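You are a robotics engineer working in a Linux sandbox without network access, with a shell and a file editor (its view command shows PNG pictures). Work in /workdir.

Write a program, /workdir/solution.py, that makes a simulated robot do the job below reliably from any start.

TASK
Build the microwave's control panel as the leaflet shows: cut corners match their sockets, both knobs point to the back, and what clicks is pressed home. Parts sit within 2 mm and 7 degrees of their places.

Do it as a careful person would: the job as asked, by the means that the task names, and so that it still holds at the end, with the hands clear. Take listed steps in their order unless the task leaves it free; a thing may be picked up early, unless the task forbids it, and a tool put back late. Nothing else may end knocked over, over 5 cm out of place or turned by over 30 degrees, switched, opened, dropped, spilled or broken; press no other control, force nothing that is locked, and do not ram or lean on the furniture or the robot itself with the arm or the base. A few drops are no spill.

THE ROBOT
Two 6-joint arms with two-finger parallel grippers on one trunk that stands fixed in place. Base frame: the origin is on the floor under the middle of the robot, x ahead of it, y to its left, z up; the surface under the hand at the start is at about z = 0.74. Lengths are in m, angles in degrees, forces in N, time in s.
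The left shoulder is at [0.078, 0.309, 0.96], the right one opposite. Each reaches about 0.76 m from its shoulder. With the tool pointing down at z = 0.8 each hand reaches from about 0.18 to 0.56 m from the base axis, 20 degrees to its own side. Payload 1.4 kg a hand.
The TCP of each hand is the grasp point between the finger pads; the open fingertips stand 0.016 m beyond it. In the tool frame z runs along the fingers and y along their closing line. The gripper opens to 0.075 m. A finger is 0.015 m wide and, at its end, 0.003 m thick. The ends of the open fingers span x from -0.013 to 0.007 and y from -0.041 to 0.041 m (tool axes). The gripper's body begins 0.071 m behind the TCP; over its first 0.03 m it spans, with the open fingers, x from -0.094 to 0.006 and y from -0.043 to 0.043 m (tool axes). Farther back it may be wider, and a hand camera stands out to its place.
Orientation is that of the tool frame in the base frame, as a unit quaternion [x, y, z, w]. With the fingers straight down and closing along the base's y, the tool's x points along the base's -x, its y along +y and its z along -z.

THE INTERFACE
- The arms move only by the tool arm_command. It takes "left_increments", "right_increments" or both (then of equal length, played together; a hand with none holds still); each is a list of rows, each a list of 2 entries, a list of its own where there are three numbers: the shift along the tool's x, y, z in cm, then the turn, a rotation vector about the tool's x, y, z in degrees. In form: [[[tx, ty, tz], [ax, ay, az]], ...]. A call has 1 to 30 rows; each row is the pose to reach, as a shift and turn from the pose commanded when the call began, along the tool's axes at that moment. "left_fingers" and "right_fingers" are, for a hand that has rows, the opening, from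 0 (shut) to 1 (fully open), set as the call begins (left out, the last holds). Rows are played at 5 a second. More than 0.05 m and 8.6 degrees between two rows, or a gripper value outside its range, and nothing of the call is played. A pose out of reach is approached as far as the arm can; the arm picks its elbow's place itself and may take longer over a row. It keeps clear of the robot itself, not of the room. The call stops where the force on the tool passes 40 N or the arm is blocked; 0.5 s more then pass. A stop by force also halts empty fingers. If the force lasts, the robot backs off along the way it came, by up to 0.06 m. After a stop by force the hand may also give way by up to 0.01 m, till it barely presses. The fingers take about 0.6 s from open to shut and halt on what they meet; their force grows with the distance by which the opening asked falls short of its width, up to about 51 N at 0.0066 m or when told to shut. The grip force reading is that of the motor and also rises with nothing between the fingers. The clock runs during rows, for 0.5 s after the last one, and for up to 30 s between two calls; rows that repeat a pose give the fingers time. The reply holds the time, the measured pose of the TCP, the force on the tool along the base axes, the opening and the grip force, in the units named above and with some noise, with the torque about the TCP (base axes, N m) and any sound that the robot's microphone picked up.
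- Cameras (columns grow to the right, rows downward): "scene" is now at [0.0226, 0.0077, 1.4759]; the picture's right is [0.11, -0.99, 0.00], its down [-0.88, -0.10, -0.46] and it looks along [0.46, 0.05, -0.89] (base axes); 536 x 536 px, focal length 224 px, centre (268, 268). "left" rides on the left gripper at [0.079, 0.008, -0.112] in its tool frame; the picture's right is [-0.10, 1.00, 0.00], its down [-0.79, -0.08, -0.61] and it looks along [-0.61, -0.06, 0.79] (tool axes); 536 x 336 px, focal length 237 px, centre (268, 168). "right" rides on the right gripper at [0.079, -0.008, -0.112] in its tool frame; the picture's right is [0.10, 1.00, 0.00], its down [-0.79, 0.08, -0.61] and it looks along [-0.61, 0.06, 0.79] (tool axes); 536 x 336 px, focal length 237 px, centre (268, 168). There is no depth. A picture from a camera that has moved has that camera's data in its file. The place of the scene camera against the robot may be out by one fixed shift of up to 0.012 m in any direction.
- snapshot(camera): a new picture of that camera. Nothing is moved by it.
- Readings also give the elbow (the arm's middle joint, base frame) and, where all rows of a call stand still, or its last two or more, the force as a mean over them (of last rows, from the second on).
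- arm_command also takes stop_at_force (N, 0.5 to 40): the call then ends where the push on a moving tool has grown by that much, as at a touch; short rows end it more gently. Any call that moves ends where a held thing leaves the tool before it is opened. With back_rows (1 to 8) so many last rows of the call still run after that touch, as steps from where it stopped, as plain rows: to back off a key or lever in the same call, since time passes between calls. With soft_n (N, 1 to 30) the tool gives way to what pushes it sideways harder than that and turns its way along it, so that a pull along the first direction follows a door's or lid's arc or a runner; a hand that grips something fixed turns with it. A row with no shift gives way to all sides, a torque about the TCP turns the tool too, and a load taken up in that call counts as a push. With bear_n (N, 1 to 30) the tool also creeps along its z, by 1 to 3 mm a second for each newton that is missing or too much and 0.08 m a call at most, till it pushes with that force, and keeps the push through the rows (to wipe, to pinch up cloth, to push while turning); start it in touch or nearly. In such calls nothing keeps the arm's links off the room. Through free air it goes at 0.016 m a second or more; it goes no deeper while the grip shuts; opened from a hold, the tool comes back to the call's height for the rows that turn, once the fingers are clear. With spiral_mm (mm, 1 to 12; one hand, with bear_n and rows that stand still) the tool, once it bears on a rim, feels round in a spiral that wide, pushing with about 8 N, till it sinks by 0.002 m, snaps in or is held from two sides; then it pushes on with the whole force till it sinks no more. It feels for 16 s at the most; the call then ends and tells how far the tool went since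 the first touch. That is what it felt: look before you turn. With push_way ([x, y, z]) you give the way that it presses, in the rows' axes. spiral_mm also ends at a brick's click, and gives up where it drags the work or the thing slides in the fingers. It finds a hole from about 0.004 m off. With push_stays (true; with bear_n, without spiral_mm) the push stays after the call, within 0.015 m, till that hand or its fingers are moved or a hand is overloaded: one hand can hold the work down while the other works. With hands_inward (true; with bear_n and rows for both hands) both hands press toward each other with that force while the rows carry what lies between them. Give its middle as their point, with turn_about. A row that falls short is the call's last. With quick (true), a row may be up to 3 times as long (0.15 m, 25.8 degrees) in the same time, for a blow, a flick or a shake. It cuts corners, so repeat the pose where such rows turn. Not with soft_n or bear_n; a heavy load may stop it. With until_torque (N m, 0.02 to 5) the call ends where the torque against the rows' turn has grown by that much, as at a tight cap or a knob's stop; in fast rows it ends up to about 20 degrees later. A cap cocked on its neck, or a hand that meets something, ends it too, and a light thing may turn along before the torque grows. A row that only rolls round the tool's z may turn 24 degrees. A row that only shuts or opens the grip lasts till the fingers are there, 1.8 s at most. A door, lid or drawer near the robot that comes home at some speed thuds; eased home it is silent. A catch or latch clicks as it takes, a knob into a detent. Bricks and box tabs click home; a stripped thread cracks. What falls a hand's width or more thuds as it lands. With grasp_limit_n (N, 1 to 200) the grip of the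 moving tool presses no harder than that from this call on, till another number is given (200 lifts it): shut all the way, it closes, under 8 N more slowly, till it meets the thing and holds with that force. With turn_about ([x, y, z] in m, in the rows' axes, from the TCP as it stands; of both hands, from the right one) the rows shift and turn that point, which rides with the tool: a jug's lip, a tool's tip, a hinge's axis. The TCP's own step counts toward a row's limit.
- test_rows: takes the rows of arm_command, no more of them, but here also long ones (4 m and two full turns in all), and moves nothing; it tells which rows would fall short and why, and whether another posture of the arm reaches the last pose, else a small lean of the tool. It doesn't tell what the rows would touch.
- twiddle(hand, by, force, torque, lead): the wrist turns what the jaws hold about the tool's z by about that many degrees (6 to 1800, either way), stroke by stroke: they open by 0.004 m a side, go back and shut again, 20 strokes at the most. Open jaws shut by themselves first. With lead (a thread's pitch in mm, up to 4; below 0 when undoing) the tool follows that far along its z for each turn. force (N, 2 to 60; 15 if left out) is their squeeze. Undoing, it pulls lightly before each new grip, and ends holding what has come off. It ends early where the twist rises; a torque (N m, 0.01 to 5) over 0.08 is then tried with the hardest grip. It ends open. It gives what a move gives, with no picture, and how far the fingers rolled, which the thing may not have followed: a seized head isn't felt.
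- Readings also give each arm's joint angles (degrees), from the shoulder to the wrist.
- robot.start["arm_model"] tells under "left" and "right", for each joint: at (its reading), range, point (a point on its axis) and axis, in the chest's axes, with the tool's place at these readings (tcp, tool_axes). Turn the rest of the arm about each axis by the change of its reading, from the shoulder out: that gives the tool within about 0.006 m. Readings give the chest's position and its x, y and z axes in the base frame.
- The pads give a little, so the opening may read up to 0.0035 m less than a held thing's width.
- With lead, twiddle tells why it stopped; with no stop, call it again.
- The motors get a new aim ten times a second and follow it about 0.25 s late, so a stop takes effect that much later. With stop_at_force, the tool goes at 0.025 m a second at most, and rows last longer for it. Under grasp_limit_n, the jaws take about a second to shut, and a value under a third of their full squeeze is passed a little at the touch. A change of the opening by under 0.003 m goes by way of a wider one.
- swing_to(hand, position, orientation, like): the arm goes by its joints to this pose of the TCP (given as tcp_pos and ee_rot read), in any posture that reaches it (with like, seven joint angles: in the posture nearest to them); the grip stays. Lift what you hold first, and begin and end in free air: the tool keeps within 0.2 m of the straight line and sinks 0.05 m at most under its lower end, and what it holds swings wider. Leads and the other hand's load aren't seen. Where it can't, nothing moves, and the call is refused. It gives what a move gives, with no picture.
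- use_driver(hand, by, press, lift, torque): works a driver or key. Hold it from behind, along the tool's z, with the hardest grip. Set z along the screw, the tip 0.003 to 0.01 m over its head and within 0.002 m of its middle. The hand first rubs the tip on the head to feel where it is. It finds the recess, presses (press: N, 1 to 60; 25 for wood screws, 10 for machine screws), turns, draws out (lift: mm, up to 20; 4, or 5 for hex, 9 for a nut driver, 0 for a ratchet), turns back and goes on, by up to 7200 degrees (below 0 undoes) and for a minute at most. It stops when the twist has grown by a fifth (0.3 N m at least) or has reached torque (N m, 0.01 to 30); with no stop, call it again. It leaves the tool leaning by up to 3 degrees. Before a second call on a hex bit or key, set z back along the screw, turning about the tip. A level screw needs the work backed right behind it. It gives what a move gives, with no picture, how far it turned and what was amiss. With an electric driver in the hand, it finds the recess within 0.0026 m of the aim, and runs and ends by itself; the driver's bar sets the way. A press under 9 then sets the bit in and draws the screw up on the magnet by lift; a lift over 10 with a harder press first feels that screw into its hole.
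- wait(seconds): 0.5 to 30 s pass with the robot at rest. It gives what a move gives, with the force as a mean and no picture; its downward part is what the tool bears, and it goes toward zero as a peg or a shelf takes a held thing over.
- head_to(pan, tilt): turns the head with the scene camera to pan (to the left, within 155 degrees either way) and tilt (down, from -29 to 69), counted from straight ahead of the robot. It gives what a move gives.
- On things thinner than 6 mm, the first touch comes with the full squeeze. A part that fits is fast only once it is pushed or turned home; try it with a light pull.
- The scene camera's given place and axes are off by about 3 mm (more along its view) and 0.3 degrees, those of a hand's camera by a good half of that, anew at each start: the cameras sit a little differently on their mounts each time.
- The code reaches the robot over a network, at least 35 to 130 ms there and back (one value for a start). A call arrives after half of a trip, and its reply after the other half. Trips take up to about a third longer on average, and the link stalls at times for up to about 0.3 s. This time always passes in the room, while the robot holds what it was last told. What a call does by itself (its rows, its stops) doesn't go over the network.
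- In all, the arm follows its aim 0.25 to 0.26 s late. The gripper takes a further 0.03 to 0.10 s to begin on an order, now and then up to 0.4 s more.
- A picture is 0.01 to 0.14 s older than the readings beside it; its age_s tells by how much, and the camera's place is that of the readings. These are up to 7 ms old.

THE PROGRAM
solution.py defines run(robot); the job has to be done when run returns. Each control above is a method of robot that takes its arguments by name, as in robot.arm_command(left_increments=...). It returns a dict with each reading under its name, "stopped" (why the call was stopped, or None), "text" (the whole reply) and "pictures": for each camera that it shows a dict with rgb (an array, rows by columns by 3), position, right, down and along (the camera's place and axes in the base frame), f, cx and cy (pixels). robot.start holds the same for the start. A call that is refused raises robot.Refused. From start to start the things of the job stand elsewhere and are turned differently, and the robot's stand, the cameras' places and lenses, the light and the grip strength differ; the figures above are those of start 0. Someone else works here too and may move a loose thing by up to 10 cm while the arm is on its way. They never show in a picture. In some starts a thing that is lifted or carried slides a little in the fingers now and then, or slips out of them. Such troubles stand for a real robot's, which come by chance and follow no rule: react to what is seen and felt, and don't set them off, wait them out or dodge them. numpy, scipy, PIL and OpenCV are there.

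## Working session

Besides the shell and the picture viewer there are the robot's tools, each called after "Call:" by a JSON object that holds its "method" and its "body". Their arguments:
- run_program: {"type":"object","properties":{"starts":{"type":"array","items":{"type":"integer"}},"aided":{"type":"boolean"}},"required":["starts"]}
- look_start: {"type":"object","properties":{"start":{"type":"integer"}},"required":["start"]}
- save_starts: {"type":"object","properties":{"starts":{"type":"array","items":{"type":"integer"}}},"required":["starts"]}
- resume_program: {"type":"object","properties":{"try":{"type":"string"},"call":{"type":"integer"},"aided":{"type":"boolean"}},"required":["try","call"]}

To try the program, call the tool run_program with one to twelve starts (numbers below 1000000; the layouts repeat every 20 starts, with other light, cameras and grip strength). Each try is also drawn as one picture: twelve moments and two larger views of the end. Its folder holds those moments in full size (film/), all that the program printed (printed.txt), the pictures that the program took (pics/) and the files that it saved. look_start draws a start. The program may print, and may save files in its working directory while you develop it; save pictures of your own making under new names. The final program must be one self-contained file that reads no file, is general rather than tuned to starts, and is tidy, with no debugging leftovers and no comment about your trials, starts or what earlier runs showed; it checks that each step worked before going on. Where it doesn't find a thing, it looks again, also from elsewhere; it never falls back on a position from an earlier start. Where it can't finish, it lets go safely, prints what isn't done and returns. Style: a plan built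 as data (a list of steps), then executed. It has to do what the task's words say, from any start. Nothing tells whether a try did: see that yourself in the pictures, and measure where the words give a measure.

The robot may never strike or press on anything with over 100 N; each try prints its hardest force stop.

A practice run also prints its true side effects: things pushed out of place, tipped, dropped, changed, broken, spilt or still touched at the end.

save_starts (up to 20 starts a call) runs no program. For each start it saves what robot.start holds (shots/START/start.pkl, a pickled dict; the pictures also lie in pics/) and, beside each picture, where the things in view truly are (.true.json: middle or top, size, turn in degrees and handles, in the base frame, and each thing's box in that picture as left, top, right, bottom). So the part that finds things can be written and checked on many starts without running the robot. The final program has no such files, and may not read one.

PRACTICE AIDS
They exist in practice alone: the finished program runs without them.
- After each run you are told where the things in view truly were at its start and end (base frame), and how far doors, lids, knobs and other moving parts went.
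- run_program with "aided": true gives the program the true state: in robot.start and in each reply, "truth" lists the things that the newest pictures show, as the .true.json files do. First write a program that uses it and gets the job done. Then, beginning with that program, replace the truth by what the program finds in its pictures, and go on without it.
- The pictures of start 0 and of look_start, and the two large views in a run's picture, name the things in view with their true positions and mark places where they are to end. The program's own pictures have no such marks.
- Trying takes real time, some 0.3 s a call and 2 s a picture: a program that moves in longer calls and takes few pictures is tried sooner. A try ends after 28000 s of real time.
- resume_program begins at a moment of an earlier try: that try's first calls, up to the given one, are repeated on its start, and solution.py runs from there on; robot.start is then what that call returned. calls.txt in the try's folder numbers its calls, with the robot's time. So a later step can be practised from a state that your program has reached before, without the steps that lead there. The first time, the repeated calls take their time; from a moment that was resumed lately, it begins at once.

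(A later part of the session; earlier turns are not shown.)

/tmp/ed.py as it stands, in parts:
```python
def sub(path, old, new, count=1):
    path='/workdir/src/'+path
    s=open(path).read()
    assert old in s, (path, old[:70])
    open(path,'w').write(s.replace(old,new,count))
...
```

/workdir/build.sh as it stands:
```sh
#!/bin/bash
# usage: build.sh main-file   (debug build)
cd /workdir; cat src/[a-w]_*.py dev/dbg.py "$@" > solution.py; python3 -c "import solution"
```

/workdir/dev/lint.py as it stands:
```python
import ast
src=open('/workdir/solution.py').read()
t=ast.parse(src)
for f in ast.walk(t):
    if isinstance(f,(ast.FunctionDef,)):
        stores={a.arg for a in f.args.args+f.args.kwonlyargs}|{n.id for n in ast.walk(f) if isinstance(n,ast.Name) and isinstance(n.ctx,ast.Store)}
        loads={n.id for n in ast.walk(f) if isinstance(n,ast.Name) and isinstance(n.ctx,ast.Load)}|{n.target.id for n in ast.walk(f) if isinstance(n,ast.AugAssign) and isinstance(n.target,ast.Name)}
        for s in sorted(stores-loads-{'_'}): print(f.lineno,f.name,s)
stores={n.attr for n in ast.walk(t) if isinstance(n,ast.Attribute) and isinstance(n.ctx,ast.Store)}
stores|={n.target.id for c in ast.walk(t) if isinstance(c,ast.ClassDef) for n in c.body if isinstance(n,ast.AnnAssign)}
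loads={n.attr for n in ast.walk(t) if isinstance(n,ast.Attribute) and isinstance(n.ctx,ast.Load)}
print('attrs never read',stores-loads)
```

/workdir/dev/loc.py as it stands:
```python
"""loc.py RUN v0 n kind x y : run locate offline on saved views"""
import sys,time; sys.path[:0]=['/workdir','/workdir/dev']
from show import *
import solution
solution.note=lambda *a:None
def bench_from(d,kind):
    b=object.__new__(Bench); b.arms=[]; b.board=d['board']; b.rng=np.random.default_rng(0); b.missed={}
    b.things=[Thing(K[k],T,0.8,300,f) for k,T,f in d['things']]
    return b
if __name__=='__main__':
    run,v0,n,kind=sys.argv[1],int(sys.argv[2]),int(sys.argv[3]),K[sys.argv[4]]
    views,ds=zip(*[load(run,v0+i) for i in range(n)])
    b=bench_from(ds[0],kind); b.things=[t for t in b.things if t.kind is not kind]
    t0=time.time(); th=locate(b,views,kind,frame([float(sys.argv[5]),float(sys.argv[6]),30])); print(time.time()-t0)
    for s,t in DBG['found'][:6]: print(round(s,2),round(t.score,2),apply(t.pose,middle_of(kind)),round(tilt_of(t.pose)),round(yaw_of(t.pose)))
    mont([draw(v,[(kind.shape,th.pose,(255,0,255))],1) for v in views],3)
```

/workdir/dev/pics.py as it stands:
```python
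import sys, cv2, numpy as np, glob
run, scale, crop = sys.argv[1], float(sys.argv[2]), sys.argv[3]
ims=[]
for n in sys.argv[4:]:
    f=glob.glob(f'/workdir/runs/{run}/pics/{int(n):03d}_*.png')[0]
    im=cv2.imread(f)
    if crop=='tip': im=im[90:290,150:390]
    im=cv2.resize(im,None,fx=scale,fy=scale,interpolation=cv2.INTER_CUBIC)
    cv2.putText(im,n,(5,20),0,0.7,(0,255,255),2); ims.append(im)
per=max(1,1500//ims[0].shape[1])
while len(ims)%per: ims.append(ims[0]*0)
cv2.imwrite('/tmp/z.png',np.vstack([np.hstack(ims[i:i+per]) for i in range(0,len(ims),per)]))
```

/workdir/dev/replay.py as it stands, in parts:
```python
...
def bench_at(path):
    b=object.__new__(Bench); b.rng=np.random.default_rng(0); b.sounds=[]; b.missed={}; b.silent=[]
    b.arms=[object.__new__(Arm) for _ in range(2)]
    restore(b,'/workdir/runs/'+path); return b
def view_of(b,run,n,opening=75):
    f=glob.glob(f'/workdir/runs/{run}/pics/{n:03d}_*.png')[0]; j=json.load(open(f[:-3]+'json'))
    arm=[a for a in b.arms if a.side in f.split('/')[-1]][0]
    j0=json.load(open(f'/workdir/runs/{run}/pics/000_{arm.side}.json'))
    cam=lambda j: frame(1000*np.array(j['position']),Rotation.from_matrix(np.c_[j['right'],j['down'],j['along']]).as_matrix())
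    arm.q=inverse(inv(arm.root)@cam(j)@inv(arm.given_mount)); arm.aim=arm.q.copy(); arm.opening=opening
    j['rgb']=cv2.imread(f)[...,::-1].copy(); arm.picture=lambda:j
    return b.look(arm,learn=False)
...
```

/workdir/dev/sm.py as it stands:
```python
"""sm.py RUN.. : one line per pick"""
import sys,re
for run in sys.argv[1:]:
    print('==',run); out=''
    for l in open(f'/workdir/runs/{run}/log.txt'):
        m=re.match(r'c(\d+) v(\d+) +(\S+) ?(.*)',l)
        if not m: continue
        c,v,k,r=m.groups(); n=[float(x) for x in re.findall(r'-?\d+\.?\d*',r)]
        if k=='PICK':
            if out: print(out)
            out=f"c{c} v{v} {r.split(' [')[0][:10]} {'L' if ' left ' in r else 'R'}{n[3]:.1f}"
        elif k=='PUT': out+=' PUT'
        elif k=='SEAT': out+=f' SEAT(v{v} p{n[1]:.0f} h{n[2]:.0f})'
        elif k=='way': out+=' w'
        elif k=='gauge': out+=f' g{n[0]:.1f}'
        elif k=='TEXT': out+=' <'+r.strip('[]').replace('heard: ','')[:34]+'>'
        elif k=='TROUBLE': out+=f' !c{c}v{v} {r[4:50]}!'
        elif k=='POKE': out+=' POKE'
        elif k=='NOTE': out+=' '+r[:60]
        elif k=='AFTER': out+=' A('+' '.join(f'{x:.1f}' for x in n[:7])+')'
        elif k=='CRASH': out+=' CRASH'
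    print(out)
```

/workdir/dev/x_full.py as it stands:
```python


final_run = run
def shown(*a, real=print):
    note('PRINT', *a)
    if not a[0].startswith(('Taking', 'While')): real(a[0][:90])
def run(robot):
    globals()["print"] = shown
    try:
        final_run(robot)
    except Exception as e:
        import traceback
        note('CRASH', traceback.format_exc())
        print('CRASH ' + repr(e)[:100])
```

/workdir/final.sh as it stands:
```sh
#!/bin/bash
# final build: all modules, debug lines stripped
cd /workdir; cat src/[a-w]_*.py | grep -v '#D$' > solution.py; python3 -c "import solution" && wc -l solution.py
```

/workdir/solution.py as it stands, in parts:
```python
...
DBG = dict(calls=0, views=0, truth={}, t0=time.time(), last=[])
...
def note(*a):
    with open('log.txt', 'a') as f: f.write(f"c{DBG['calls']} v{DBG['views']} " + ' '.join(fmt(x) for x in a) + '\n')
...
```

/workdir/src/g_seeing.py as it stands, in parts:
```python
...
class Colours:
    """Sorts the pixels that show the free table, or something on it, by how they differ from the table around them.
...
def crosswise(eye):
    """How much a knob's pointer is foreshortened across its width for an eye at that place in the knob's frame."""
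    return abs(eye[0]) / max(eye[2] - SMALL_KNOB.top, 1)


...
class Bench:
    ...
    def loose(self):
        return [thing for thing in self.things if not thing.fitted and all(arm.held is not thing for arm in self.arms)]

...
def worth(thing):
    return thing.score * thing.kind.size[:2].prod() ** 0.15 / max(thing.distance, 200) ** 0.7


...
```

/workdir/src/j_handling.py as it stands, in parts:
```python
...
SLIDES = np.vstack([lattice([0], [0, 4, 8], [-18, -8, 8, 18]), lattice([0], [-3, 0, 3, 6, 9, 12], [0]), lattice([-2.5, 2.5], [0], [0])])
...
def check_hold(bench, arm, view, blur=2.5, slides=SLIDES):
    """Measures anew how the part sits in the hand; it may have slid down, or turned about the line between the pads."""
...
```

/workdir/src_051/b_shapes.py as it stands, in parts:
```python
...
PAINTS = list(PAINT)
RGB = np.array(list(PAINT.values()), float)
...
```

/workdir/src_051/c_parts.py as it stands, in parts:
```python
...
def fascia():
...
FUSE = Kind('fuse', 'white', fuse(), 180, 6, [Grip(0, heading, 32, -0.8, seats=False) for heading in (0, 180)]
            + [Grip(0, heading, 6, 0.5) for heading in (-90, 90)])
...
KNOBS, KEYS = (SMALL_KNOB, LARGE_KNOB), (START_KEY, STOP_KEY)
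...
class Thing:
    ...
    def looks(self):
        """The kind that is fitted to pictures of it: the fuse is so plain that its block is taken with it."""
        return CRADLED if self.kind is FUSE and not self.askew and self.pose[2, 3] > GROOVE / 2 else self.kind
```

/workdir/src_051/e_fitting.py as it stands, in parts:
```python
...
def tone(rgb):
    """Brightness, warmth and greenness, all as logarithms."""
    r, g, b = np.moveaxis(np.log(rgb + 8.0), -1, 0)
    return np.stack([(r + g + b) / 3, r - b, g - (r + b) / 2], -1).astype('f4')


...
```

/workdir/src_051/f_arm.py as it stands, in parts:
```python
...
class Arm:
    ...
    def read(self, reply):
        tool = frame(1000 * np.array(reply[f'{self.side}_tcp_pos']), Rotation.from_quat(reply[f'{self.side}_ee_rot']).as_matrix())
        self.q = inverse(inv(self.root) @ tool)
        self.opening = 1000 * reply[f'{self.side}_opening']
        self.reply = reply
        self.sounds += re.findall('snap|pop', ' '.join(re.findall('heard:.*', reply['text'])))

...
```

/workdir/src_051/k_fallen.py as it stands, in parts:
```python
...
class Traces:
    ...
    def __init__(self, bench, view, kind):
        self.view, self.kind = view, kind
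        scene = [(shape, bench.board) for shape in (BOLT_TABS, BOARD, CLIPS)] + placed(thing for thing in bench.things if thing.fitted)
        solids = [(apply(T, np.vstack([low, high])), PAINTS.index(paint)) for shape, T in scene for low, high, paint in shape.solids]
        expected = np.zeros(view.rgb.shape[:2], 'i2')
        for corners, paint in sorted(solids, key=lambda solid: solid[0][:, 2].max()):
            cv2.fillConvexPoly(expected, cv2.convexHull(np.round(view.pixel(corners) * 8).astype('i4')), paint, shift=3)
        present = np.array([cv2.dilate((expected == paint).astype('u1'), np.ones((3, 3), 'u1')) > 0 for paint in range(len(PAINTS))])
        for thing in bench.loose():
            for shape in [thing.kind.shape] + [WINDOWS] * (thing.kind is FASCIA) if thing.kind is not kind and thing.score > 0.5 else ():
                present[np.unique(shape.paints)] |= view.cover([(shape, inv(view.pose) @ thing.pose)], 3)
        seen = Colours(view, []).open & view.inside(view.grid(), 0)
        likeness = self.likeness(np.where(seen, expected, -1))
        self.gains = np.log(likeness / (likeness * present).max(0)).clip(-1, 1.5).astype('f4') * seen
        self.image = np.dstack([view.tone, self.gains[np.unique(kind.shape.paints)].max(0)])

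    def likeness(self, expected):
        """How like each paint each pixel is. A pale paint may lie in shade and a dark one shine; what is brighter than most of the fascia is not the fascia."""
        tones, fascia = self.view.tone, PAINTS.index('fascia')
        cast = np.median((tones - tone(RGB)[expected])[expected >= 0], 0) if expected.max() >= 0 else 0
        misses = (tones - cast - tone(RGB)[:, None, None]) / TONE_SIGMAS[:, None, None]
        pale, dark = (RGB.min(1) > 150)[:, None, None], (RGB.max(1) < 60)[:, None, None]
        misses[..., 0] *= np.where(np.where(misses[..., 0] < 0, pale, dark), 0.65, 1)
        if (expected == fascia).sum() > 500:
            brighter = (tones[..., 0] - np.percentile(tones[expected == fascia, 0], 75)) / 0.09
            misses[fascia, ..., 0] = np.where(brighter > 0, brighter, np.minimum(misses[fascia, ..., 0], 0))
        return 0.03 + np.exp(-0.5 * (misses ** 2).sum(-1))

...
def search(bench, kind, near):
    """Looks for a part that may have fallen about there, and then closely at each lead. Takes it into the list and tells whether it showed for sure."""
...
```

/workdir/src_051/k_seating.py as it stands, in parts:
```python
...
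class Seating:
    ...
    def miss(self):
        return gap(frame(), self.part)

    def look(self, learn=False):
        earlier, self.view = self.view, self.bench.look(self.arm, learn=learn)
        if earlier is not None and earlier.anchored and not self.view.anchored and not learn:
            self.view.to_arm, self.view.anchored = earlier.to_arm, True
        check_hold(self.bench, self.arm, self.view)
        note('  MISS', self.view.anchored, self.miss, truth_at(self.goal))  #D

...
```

```bash
cd /workdir && cat > /tmp/t.py <<'E'
import sys; sys.path[:0]=['/workdir','/workdir/dev']
from replay import *
b=bench_at('055_start316/ck0136.pk'); b.things=[t for t in b.things if t.kind is not FUSE]
for n,(u,v) in zip((202,206,210),[(244,147),(177,111),(316,145)]):
    w=view_of(b,'054_start316',n)
    P=w.rgb[v-4:v+5,u-4:u+5].reshape(-1,3); P=P[np.argsort(-P.sum(1))]
    print(n,P[[0,10,20,30]].tolist(),tone(P[[0,10,20,30]].astype(float)).round(2).tolist(),'table',w.rgb[v-3:v+3,u+14:u+20].mean((0,1)),w.tone[v-3:v+3,u+14:u+20].mean((0,1)))
    c=Colours(w,[]); print(' cast',np.median(w.tone[c.open],0)-tone(RGB[0]))
print(dict(zip(PAINTS,tone(RGB).round(2).tolist())))
E
python3 /tmp/t.py; cd /tmp && time python3 /workdir/dev/loceval.py
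```

```text
202 [[255.0, 255.0, 239.0], [255.0, 250.0, 233.0], [196.0, 181.0, 158.0], [163.0, 166.0, 165.0]] [[5.550000190734863, 0.05999999865889549, 0.029999999329447746], [5.539999961853027, 0.09000000357627869, 0.019999999552965164], [5.21999979019165, 0.20999999344348907, 0.029999999329447746], [5.150000095367432, -0.009999999776482582, 0.009999999776482582]] table [150.36 152.36 151.11] [ 5.07 -0.    0.01]
 cast [0.2  0.31 0.03]
206 [[255.0, 254.0, 242.0], [255.0, 249.0, 241.0], [254.0, 241.0, 221.0], [201.0, 185.0, 162.0]] [[5.550000190734863, 0.05000000074505806, 0.019999999552965164], [5.550000190734863, 0.05000000074505806, 0.0], [5.510000228881836, 0.12999999523162842, 0.019999999552965164], [5.25, 0.20999999344348907, 0.019999999552965164]] table [120.22 123.67 123.69] [ 4.87 -0.03  0.01]
 cast [0.19 0.31 0.03]
210 [[234.0, 226.0, 217.0], [196.0, 183.0, 166.0], [178.0, 164.0, 143.0], [152.0, 153.0, 152.0]] [[5.449999809265137, 0.07000000029802322, 0.0], [5.239999771118164, 0.1599999964237213, 0.009999999776482582], [5.130000114440918, 0.20999999344348907, 0.029999999329447746], [5.079999923706055, 0.0, 0.009999999776482582]] table [60.14 55.61 50.03] [4.14 0.16 0.01]
 cast [0.05 0.32 0.03]
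{'table': [4.880000114440918, -0.3199999928474426, -0.019999999552965164], 'board': [4.260000228881836, -0.3799999952316284, 0.9399999976158142], 'cream': [5.289999961853027, 0.15000000596046448, 0.029999999329447746], 'steel': [4.96999979019165, 0.07000000029802322, 0.019999999552965164], 'black': [4.070000171661377, -0.029999999329447746, -0.019999999552965164], 'white': [5.389999866485596, 0.05000000074505806, 0.009999999776482582], 'red': [4.369999885559082, 1.4900000095367432, -0.75], 'green': [4.269999980926514, -0.30000001192092896, 1.090000033378601], 'pane': [4.409999847412109, 0.0, 0.3400000035762787], 'orange': [4.659999847412109, 1.600000023841858, 0.28999999165534973], 'brown': [4.380000114440918, 0.8399999737739563, -0.029999999329447746], 'wood': [4.75, 0.7699999809265137, 0.029999999329447746], 'blue': [4.599999904632568, -1.2400000095367432, 0.03999999910593033], 'zinc': [4.960000038146973, 0.25, 0.07999999821186066], 'brass': [4.670000076293945, 1.0, 0.33000001311302185], 'fascia': [5.260000228881836, 0.0, 0.0]}
n 110 visible 98 ok 97 time 7.0
ok support [0.73 0.77 0.83] total [0.92 1.02 1.14]
3 relay vis 1 err 8 tilt 0/0 yawerr 1 sup 0.86 tot 1.06
24 relay vis 3 err 5 tilt 161/71 yawerr 179 sup 0.76 tot 1.18
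28 roswitch vis 0 err nan tilt nan/93 yawerr nan sup 0.86 tot 1.08
34 p keycap vis 0 err nan tilt nan/180 yawerr nan sup 0.84 tot 1.21
80 fuse vis 3 err 83 tilt 140/18 yawerr 26 sup 0.72 tot 0.91
81 buzzer vis 0 err nan tilt nan/91 yawerr nan sup 0.82 tot 1.01
90  plunger vis 1 err 261 tilt 90/116 yawerr 67 sup 0.58 tot 0.48
101 y module vis 1 err 208 tilt 180/132 yawerr 169 sup 0.60 tot 0.33
106 selector vis 0 err nan tilt nan/45 yawerr nan sup 0.65 tot 0.52
134 t keycap vis 0 err nan tilt nan/179 yawerr nan sup 0.85 tot 1.19
184 roswitch vis 3 err 28 tilt 0/109 yawerr 41 sup 0.78 tot 0.78
186 t keycap vis 0 err nan tilt nan/72 yawerr nan sup 0.66 tot 0.61
187 p keycap vis 0 err nan tilt nan/73 yawerr nan sup 0.73 tot 0.57
rank [93  3  1] fill [0.28 0.44 0.78] [np.float64(0.68), np.float64(1.08), np.float64(0.45), np.float64(0.28), np.float64(-0.39), np.float64(1.0), np.float64(-0.28), np.float64(-0.29)]
real	6m30.283s
user	12m23.663s
sys	0m22.551s
```

```bash
cd /workdir && cp /tmp/loceval.pk /tmp/loceval0.pk && cp -r src src_054 && python3 - <<'E'
import sys
sys.path.insert(0,'/workdir/dev')
from ed import *
sub('k_fallen.py','''        """How like each paint each pixel is. A pale paint may lie in shade and a dark one shine; what is brighter than most of the fascia is not the fascia."""
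''','''        """How like each paint each pixel is.

        Overexposure takes the colour cast away. A pale paint may lie in shade and a dark one shine.
        What is brighter than most of the fascia is not the fascia.
        """
''')
sub('k_fallen.py','''        misses = (tones - cast - tone(RGB)''','''        overexposed = np.clip((tones[..., :1] - np.log(215)) / 0.15, 0, 1) * [0, 1, 1]
        misses = (tones - cast * (1 - overexposed) - tone(RGB)''')
sub('k_fallen.py','''        for thing in bench.loose():
            for shape in [thing.kind.shape]''','''        present[[PAINTS.index('white'), PAINTS.index('steel')]] |= present[PAINTS.index('cream')]
        for thing in bench.loose():
            for shape in [thing.kind.shape]''')
sub('k_seating.py','''    def look(self, learn=False):
''','''    def look(self, learn=False):
        """Sees where seat and part are. The part cannot have slid farther down than its seat leaves room for."""
''')
sub('k_seating.py','''check_hold(self.bench, self.arm, self.view)''','''check_hold(self.bench, self.arm, self.view, slides=SLIDES[SLIDES[:, 1] < max(self.miss[2], 0) + 1])''')
E
./build.sh dev/x_full.py && python3 dev/replay.py && cd /tmp && time python3 /workdir/dev/loceval.py
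```

```text
[False, True, True]
[(0.28, [380.0, 44.0, -4.0]), (0.0, [490.0, 88.0, 25.0]), (0.0, [487.0, 30.0, 28.0]), (-0.11, [332.0, 105.0, 20.0]), (-0.19, [324.0, 135.0, 2.0])]
[(0.3, [381.0, 44.0, -4.0]), (0.01, [487.0, 28.0, 24.0]), (-0.0, [493.0, 85.0, 25.0]), (-0.13, [336.0, 96.0, 12.0]), (-0.19, [323.0, 121.0, 25.0])]
[(0.3, [379.0, 44.0, -3.0]), (0.0, [506.0, 84.0, 20.0]), (0.0, [491.0, 25.0, 24.0]), (-0.09, [493.0, 68.0, 20.0]), (-0.12, [332.0, 108.0, 22.0]), (-0.24, [327.0, 131.0, 15.0])]
[(0.29, [381.0, 43.0, -5.0]), (0.02, [496.0, 81.0, 21.0]), (0.02, [481.0, 31.0, 28.0]), (0.01, [503.0, 20.0, 17.0]), (-0.09, [339.0, 97.0, 12.0]), (-0.19, [325.0, 118.0, 25.0])]
[367.31  47.62   3.  ] [294.7  146.53   3.  ]
[372.72  45.91   3.  ] [302.51 153.35   3.  ]
[377.82  50.02   3.  ] [291.28 157.24   3.  ]
[]
[(array([373.,  45.,   0.]), np.float64(0.77))]
[]
n 110 visible 98 ok 98 time 7.2
ok support [0.73 0.77 0.82] total [0.91 1.02 1.13]
3 relay vis 1 err 8 tilt 0/0 yawerr 1 sup 0.86 tot 1.06
24 relay vis 3 err 5 tilt 161/71 yawerr 179 sup 0.76 tot 1.18
28 roswitch vis 0 err nan tilt nan/93 yawerr nan sup 0.86 tot 1.08
34 p keycap vis 0 err nan tilt nan/180 yawerr nan sup 0.84 tot 1.21
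81 buzzer vis 0 err nan tilt nan/90 yawerr nan sup 0.81 tot 1.00
90  plunger vis 1 err 262 tilt 90/101 yawerr 62 sup 0.65 tot 0.53
101 y module vis 1 err 199 tilt 180/147 yawerr 130 sup 0.52 tot 0.29
106 selector vis 0 err nan tilt nan/146 yawerr nan sup 0.63 tot 0.37
134 t keycap vis 0 err nan tilt nan/179 yawerr nan sup 0.85 tot 1.19
184 roswitch vis 3 err 94 tilt 0/90 yawerr 8 sup 0.74 tot 0.73
186 t keycap vis 0 err nan tilt nan/62 yawerr nan sup 0.72 tot 0.59
187 p keycap vis 0 err nan tilt nan/73 yawerr nan sup 0.71 tot 0.55
rank [94  3  1] fill [0.28 0.44 0.77] [np.float64(0.66), np.float64(1.08), np.float64(0.46), np.float64(0.32), np.float64(-0.38), np.float64(1.0), np.float64(-0.29), np.float64(-0.29)]
real	6m37.401s
user	12m34.969s
sys	0m23.045s
```

```bash
cd /workdir && cat > dev/pics2.py <<'E'
"""pics2.py RUN scale crop i0 i1 : pictures by their order"""
import sys,glob,subprocess,os
run,scale,crop,i0,i1=sys.argv[1:6]
n=sorted(int(os.path.basename(f).split('_')[0]) for f in glob.glob(f'/workdir/runs/{run}/pics/*.png'))
subprocess.run(['python3','/workdir/dev/pics.py',run,scale,crop,*map(str,n[int(i0):int(i1) or None])])
E
python3 dev/pics2.py 054_start307 1.0 tip 42 60 && cp /tmp/z.png /tmp/z1.png; python3 dev/pics2.py 054_start314 1.0 tip -42 -12
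```

```text
(no output)
```

View /tmp/z1.png

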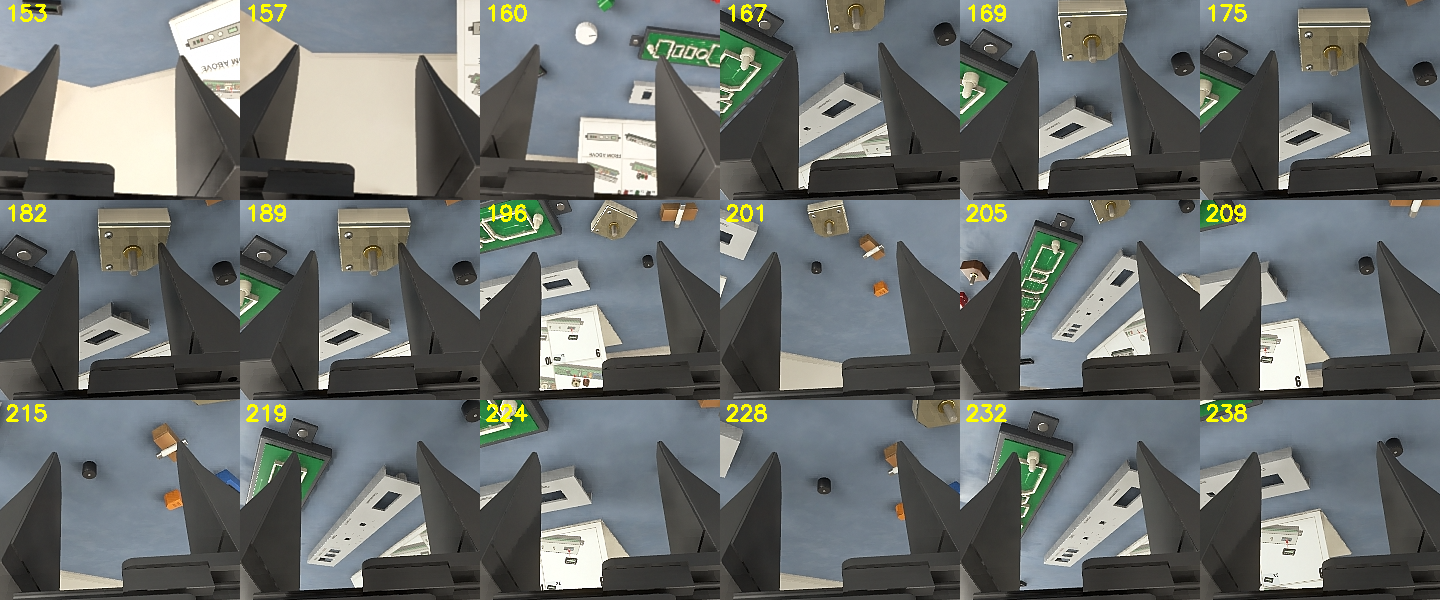

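View /tmp/z.png

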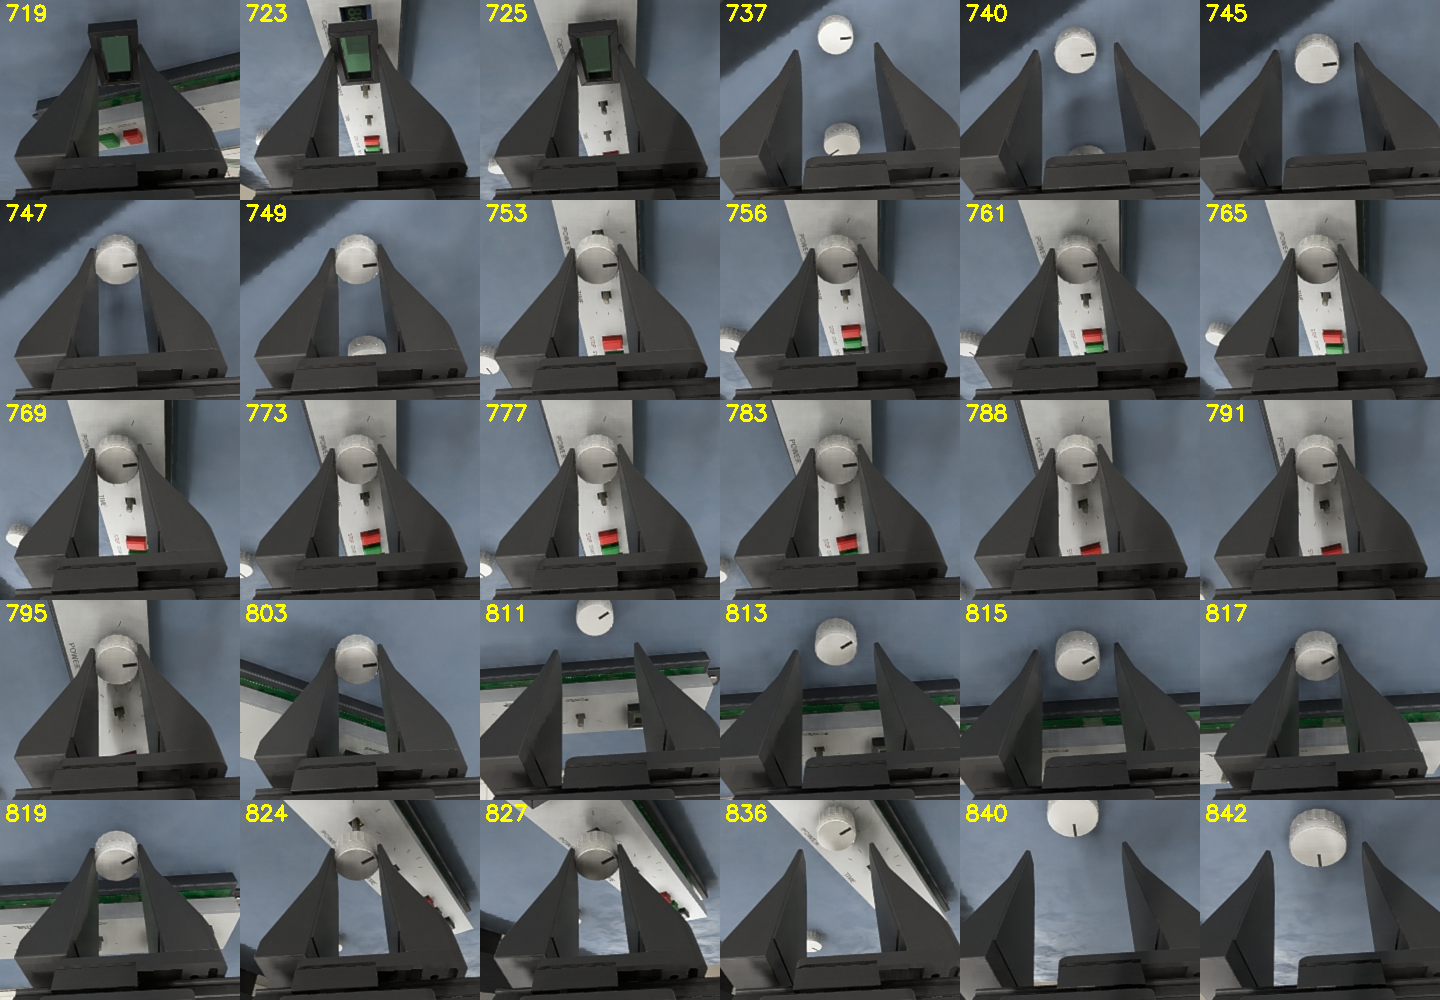

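```bash
cd /workdir && cat > dev/waystat.py <<'E'
import glob,re,collections,numpy as np
rows=[]
for f in sorted(glob.glob('/workdir/runs/0[45]*/log.txt')):
    if int(f.split('/')[3][:3])<44: continue
    kind=cur=None
    for l in open(f):
        m=re.search(r'PICK (.*?) \[.* (left|right) cost',l)
        if m: kind,side=m.groups(); cur=None
        m=re.search(r'SEAT \S+ pitch (\S+) heading (\S+)',l)
        if m: cur=dict(kind=kind,side=side,pitch=float(m[1]),head=float(m[2]),ways=0,fail=0,run=f.split('/')[3],c=l.split()[0]); rows.append(cur)
        if cur and '  way ' in l: cur['ways']+=1
        if cur and 'TROUBLE' in l and 'does not go in' in l: cur['fail']=1; cur=None
for group in (['small knob','large knob'],['start keycap','stop keycap'],['bezel'],['timer','selector'],['microswitch','relay','buzzer','door plunger','display module'],['fascia']):
    print(group)
    R=[r for r in rows if r['kind'] in group and r['ways']]
    for lo,hi in ((-40,3),(3,12),(12,20),(20,28),(28,36),(36,60)):
        S=[r for r in R if lo<=r['pitch']<hi]
        if S: print('  pitch',lo,hi,len(S),'retry %.2f'%np.mean([r['ways']>1 for r in S]),'fails',sum(r['fail'] for r in S))
E
python3 dev/waystat.py; grep -n "def size\|self.size\|def looks" -A3 src/c_parts.py src/g_seeing.py | head -30; python3 dev/pics2.py 054_start311 0.8 tip -46 -16
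```

```text
['small knob', 'large knob']
  pitch -40 3 5 retry 0.60 fails 3
  pitch 3 12 1 retry 0.00 fails 0
  pitch 12 20 42 retry 0.14 fails 0
  pitch 20 28 59 retry 0.15 fails 0
  pitch 28 36 50 retry 0.06 fails 1
  pitch 36 60 16 retry 0.12 fails 0
['start keycap', 'stop keycap']
  pitch 3 12 5 retry 0.00 fails 0
  pitch 12 20 83 retry 0.20 fails 0
  pitch 20 28 46 retry 0.22 fails 3
  pitch 28 36 28 retry 0.21 fails 1
  pitch 36 60 30 retry 0.07 fails 0
['bezel']
  pitch 12 20 35 retry 0.09 fails 3
  pitch 20 28 27 retry 0.07 fails 2
  pitch 28 36 17 retry 0.24 fails 2
  pitch 36 60 16 retry 0.06 fails 0
['timer', 'selector']
  pitch 3 12 25 retry 0.00 fails 0
  pitch 12 20 35 retry 0.00 fails 0
  pitch 20 28 50 retry 0.00 fails 0
  pitch 28 36 33 retry 0.06 fails 0
  pitch 36 60 46 retry 0.02 fails 0
['microswitch', 'relay', 'buzzer', 'door plunger', 'display module']
  pitch -40 3 10 retry 0.00 fails 0
  pitch 3 12 17 retry 0.00 fails 0
  pitch 12 20 256 retry 0.02 fails 0
  pitch 20 28 141 retry 0.04 fails 0
  pitch 28 36 94 retry 0.06 fails 1
  pitch 36 60 46 retry 0.02 fails 0
['fascia']
  pitch 3 12 3 retry 0.00 fails 0
  pitch 12 20 61 retry 0.03 fails 0
  pitch 20 28 4 retry 0.00 fails 0
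  pitch 36 60 20 retry 0.20 fails 0
src/c_parts.py:35:        self.size = np.ptp(self.shape.corners, axis=0)
src/c_parts.py-36-        self.round = any(grip.heading % 90 for grip in self.grips)
src/c_parts.py-37-        solids = [np.vstack(solid[:2]) for solid in self.shape.solids]
src/c_parts.py-38-        self.middle = frame(np.average([solid.mean(0) for solid in solids], 0, [ConvexHull(solid).volume for solid in solids]))
--
src/c_parts.py:159:    def looks(self):
src/c_parts.py-160-        """The kind that is fitted to pictures of it: the fuse is so plain that its block is taken with it."""
src/c_parts.py-161-        return CRADLED if self.kind is FUSE and not self.askew and self.pose[2, 3] > GROOVE / 2 else self.kind
src/c_parts.py-162-
```

View /tmp/z.png

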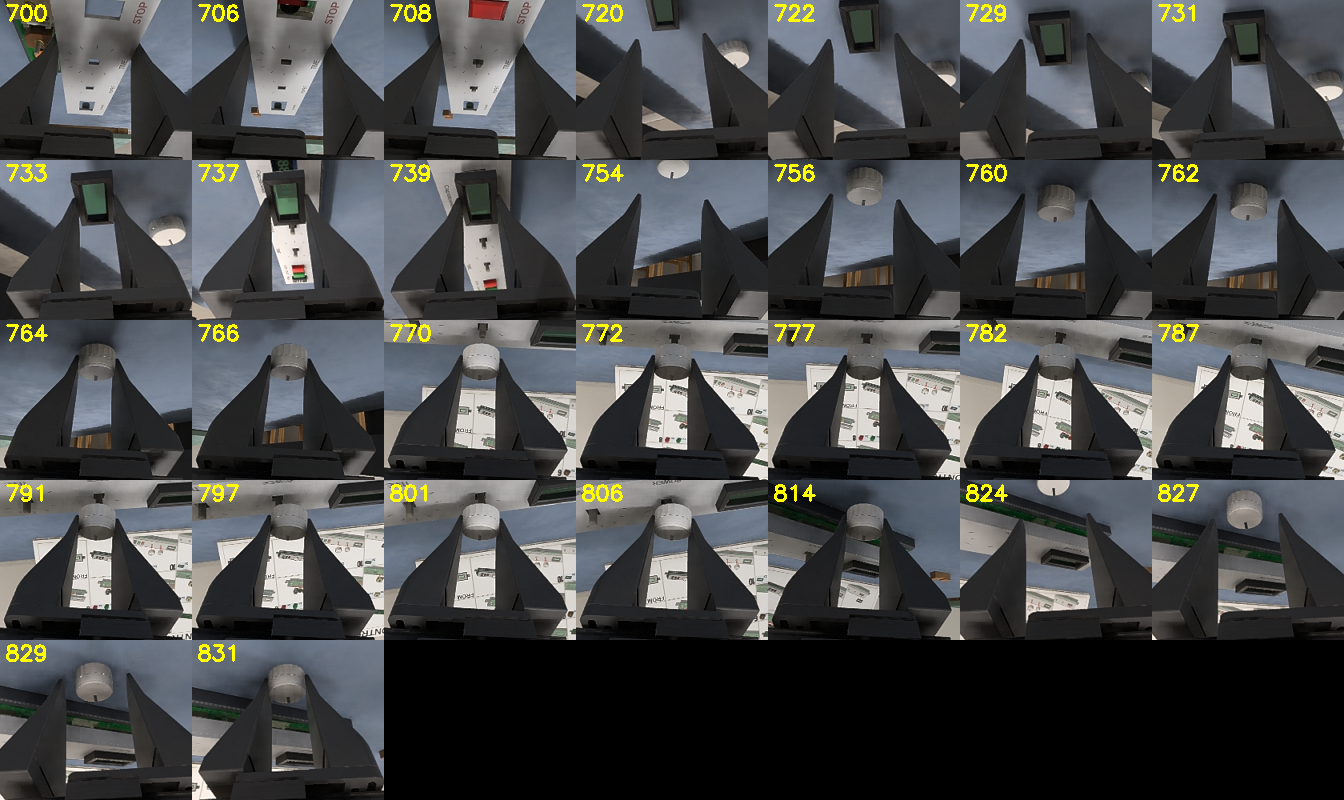

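```bash
cd /workdir && diff -r src src_054; sed -n 1,135p src/i_routes.py
```

```text
diff -r src/k_fallen.py src_054/k_fallen.py
23d22
<         present[[PAINTS.index('white'), PAINTS.index('steel')]] |= present[PAINTS.index('cream')]
33,37c32
<         """How like each paint each pixel is.
< 
<         Overexposure takes the colour cast away. A pale paint may lie in shade and a dark one shine.
<         What is brighter than most of the fascia is not the fascia.
<         """
---
>         """How like each paint each pixel is. A pale paint may lie in shade and a dark one shine; what is brighter than most of the fascia is not the fascia."""
40,41c35
<         overexposed = np.clip((tones[..., :1] - np.log(215)) / 0.15, 0, 1) * [0, 1, 1]
<         misses = (tones - cast * (1 - overexposed) - tone(RGB)[:, None, None]) / TONE_SIGMAS[:, None, None]
---
>         misses = (tones - cast - tone(RGB)[:, None, None]) / TONE_SIGMAS[:, None, None]
diff -r src/k_seating.py src_054/k_seating.py
50d49
<         """Sees where seat and part are. The part cannot have slid farther down than its seat leaves room for."""
54c53
<         check_hold(self.bench, self.arm, self.view, slides=SLIDES[SLIDES[:, 1] < max(self.miss[2], 0) + 1])
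---
>         check_hold(self.bench, self.arm, self.view)
# ---------------------------------------------------------------- choosing grips and places to change grip

PITCHES = (-20, -6, 8, 16, 23, 30, 37, 43, 48, 53)
SPOTS = lattice(np.arange(250, 680, 40), np.arange(-440, 441, 40), [0])
HOP, HOVER, FLAT, LEAST_LEEWAY = 1.0, 45.0, 46.0, -2.0


def grasp(grip, pitch):
    """The tool pose, in the part's frame, with the pads about the grip's point and the fingertips at their height."""
    R = pointing(grip.heading, pitch)
    pad = PAD @ R.T
    lowest = pad[:, 2].min()
    middle = pad[pad[:, 2] < lowest + 6].mean(0)
    middle += grip.short * turn(2, grip.heading)[:, 0]
    return frame([grip.x - middle[0], -middle[1], grip.tip - lowest], R)


def far_grips(kind):
    """Grips that gain reach by taking a part high up and short of its middle; they are light, so as not to squeeze it away."""
    if kind in (FUSE, FASCIA):
        return [replace(grip, seats=False) for grip in kind.grips]
    margin = max(7, 0.2 * kind.size[:2].min() + 3.5) if kind.period == 360 else 7
    return [replace(grip, tip=tip, seats=False, short=short, squeeze=12)
            for grip, neighbour in zip(kind.grips, kind.grips[1:] + kind.grips[:1])
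            for short in {*np.linspace(0, 4 if kind.round else max(0, neighbour.width / 2 - margin), 3)}
            for tip in {max(kind.top - depth, grip.tip) for depth in (4.5, 7, 9.5, 12)}]


def flattest(grip):
    """The greatest pitch at which the hand's camera stays off the table."""
    return max(pitch for pitch in np.arange(45, 62, 0.25) if apply(grasp(grip, pitch), HAND_POINTS)[:, 2].min() > 1.2)


def skews(kind, grip):
    """By which angles the fingers may be set askew; they turn the part as they shut."""
    if kind.round:
        return np.array([0] if grip.seats else [0, -10, 10])
    return np.array([0] if kind in (FUSE, FASCIA) or grip.short else [0, -10, 10, -20, 20, -32, 32])


def strain(arm, T, opening, terrain):
    """What it costs to have the hand at these poses; infinite where it is out of reach or would touch something."""
    cost = np.full(len(T), np.inf)
    index = np.flatnonzero(arm.leeway(T) > LEAST_LEEWAY)
    T = T[index]
    leeway = np.minimum(arm.leeway(T), arm.leeway(raised(T, 30)) + 3)
    body = terrain.clearance(T, HAND_POINTS, -2)
    pitch = np.degrees(np.arcsin(-T[:, 2, 0]))
    room = np.minimum(arm.room(arm.joints_at(T)), arm.room(arm.joints_at(raised(T, HOVER))))
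    cramped = np.maximum(0, 230 - apart(T @ frame(-WRIST_TO_TCP), arm.root)) / 100 + np.maximum(0, 1.2 - room / 25)
    clear = (leeway > LEAST_LEEWAY) & (body > 0.5) & (room > 3) & (terrain.clearance(T, finger_points(opening), -4) > 0)
    narrow = np.interp(leeway, [LEAST_LEEWAY, 2, 3, 18], [6, 3, 0.85, 0]) + np.interp(body, [0, 2, 3, 20], [6, 3, 0.85, 0])
    cost[index[clear]] = (((pitch - 19) / 42) ** 2 + narrow + cramped)[clear]
    return cost


@dataclass(eq=False)
class Hold:
    """A way to hold a part: the arm, the tool's pose in the part's frame, the grip and the cost of going on from there."""
    arm: Arm
    tool: np.ndarray
    grip: Grip
    onward: float = np.inf

    @property
    def pitch(self):
        return np.degrees(np.arcsin(-self.tool[2, 0]))

    @property
    def skew(self):
        return abs(wrap(yaw_of(self.tool @ frame(yaw=90)) + 90 - self.grip.heading, 180))

    @property
    def seats(self):
        """Whether the part can be seated this way; from a flatter hand the camera sees too little."""
        return self.grip.seats and self.pitch < FLAT

    def likeness(self, other):
        return (other.arm is self.arm and other.grip == self.grip) * (0.4 + 0.4 * (abs(other.pitch - self.pitch) < 4))


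class Ground:
    """The table as it is for one part: what else stands there, and the spots where the part could be set down."""

    def __init__(self, bench, kind, others):
        self.kind = kind
        self.table, self.sockets, self.room = (Terrain(bench.board, others, margin) for margin in (3.0, 0.5, 16.0))

    def free_spots(self):
        spots = frame(SPOTS[:, None], yaw=np.arange(0, self.kind.period, 30)).reshape(-1, 4, 4)
        feet = apply(spots, foot_points(self.kind))
        return spots[((self.room.under(feet) == 0) & (feet[..., 0] > 215) & (feet[..., 0] < 710) & (np.abs(feet[..., 1]) < 520)).all(1)]

    def staging(self, hold, spots):
        tool = raised(hold.tool, max(0, 2 - apply(hold.tool, HAND_POINTS)[:, 2].min()))
        return strain(hold.arm, spots @ tool, min(hold.grip.width + 0.9 * hold.grip.room, FULL_OPENING), self.table)

    def hidden(self, pose, camera):
        """Whether something stands between the camera and the part."""
        line = np.linspace(apply(pose, [0, 0, 0.7 * min(self.kind.size[2], 22)]), camera[:3, 3], 40)
        return (line[:, 2] < self.sockets.under(line)).any()

    def rests(self, hold, origin, spots=None, onward=0.0):
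        """The best spots to set the held part down: cost, pose and that it is no seat."""
        spots = self.free_spots() if spots is None else spots
        costs = self.staging(hold, spots) + onward + apart(spots, origin) / 1000
        return [(costs[i], spots[i], False) for i in np.argsort(costs)[:12] if np.isfinite(costs[i])]


class Routes(Ground):
    """The cheapest ways to bring a part to one of its seats, setting it down on the table to change grip where that helps.

    With no seats given, any free spot is the goal.
    """

    def __init__(self, bench, kind, others, seats=np.empty((0, 4, 4))):
        super().__init__(bench, kind, others)
        self.arms, self.seats, self.spots, self.from_spot = bench.arms, seats, None, None
        self.holds = [Hold(arm, grasp(grip, pitch), grip) for arm in bench.arms for grip in kind.grips for pitch in PITCHES]
        for hold in self.holds:
            hold.onward = self.seating(hold).min(initial=np.inf)

    def seating(self, hold):
        """The cost of each seat with this hold. The fuse is let go on top of its clips, and a knob's pointer should be easy to read."""
        tools = raised(self.seats, 6 * (self.kind is FUSE)) @ hold.tool
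        room, price = (11, 3.0) if self.kind in KEYS else (7, 0.0 if self.kind is FUSE else 1.4)
        tight = self.table.clearance(tools, finger_points(hold.grip.width + room)) < 0
        vague = 0.45 * crosswise((hold.tool @ hold.arm.given_mount)[:3, 3]) ** 2 * (self.kind in KNOBS)
        return 1.5 * strain(hold.arm, tools, hold.grip.width + 2.5, self.sockets) + price * tight + (vague if hold.seats else np.inf)

    def widen(self):
        """Adds the ways that lead over the table."""
        if self.spots is not None:
            return
        self.spots = self.free_spots()
```

```bash
cd /workdir && python3 - <<'E'
import sys
sys.path.insert(0,'/workdir/dev')
from ed import *
sub('i_routes.py','''        """The cost of each seat with this hold. The fuse is let go on top of its clips, and a knob's pointer should be easy to read."""
''','''        """The cost of each seat with this hold. The fuse is let go on top of its clips; a knob should show its side, and its pointer be easy to read."""
''')
sub('i_routes.py','''vague = 0.45 * crosswise((hold.tool @ hold.arm.given_mount)[:3, 3]) ** 2 * (self.kind in KNOBS)''',
'''vague = (0.45 * crosswise((hold.tool @ hold.arm.given_mount)[:3, 3]) ** 2 + 2 * (hold.pitch < 0)) * (self.kind in KNOBS)''')
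sub('g_seeing.py','''    return thing.score * thing.kind.size[:2].prod() ** 0.15''','''    return thing.score * thing.looks.size[:2].prod() ** 0.15''')
E
cat >> dev/waystat.py <<'E'
print([(r['run'],r['c'],r['kind'],r['side'][0],round(r['pitch']),round(r['head'])) for r in rows if r['fail']])
E
python3 dev/waystat.py | tail -1; grep -n "worth" src/*.py | cut -c1-170
```

```text
[('044_start102', 'c1097', 'bezel', 'l', 16, -91), ('044_start102', 'c1264', 'bezel', 'l', 16, 0), ('044_start104', 'c1327', 'bezel', 'r', 30, 1), ('044_start104', 'c1401', 'bezel', 'l', 16, 1), ('044_start104', 'c1476', 'bezel', 'l', 24, -89), ('044_start104', 'c1563', 'bezel', 'l', 23, 1), ('044_start104', 'c1642', 'bezel', 'l', 30, -89), ('044_start109', 'c248', 'buzzer', 'l', 30, -59), ('045_start134', 'c766', 'small knob', 'l', -4, -92), ('049_start174', 'c1022', 'small knob', 'l', -4, -91), ('051_start231', 'c756', 'small knob', 'r', 30, -1), ('051_start235', 'c683', 'start keycap', 'r', 23, 91), ('051_start255', 'c632', 'stop keycap', 'r', 23, 91), ('052_start240', 'c553', 'start keycap', 'r', 31, 89), ('052_start241', 'c575', 'stop keycap', 'r', 22, 89), ('053_start14', 'c1005', 'small knob', 'l', -4, -88)]
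src/g_seeing.py:339:        if any(worth(thing) > worth(new) for thing in rivals):
src/g_seeing.py:355:def worth(thing):
src/l_job.py:52:    for thing in sorted(bench.loose(), key=worth):
src/l_job.py:64:    return max(sure() or bench.known(kind), key=worth)
```

```bash
cd /workdir && diff -r src src_054 | grep -c '^<' && grep -n "hold.pitch < 0\|thing.looks.size" src/*.py | cut -c1-120; python3 dev/sm.py 051_start235 051_start255 | grep "does not go in" | cut -c1-230; ./build.sh dev/x_full.py && python3 -c "import solution"
```

```text
13
src/g_seeing.py:356:    return thing.score * thing.looks.size[:2].prod() ** 0.15 / max(thing.distance, 200) ** 0.7
src/i_routes.py:128:        vague = (0.45 * crosswise((hold.tool @ hold.arm.given_mount)[:3, 3]) ** 2 + 2 * (hold.pitch 
c669 v165 start keyc R0.8 SEAT(v170 p23 h91) w g-3.5 w g7.6 w g7.5 w g9.6 !c734v180 start keycap does not go in! set down 9.93 0.67 PUT
c618 v155 stop keyca R0.8 SEAT(v160 p23 h91) w slid [0 0 -7 0 0 0] 0.81 g-17.7 w w w !c679v169 stop keycap does not go in! set down 0.07 0.59 PUT
```

```bash
cd /workdir && ./final.sh && python3 dev/lint.py && grep -c "note(\|DBG\|truth\|#D\|open(\|pickle" solution.py; awk '{ if (length($0)>160) print FILENAME": "FNR" "length($0) }' solution.py; cp solution.py final_056.py; cp -r src src_056
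```

```text
2567 solution.py
attrs never read set()
0
```

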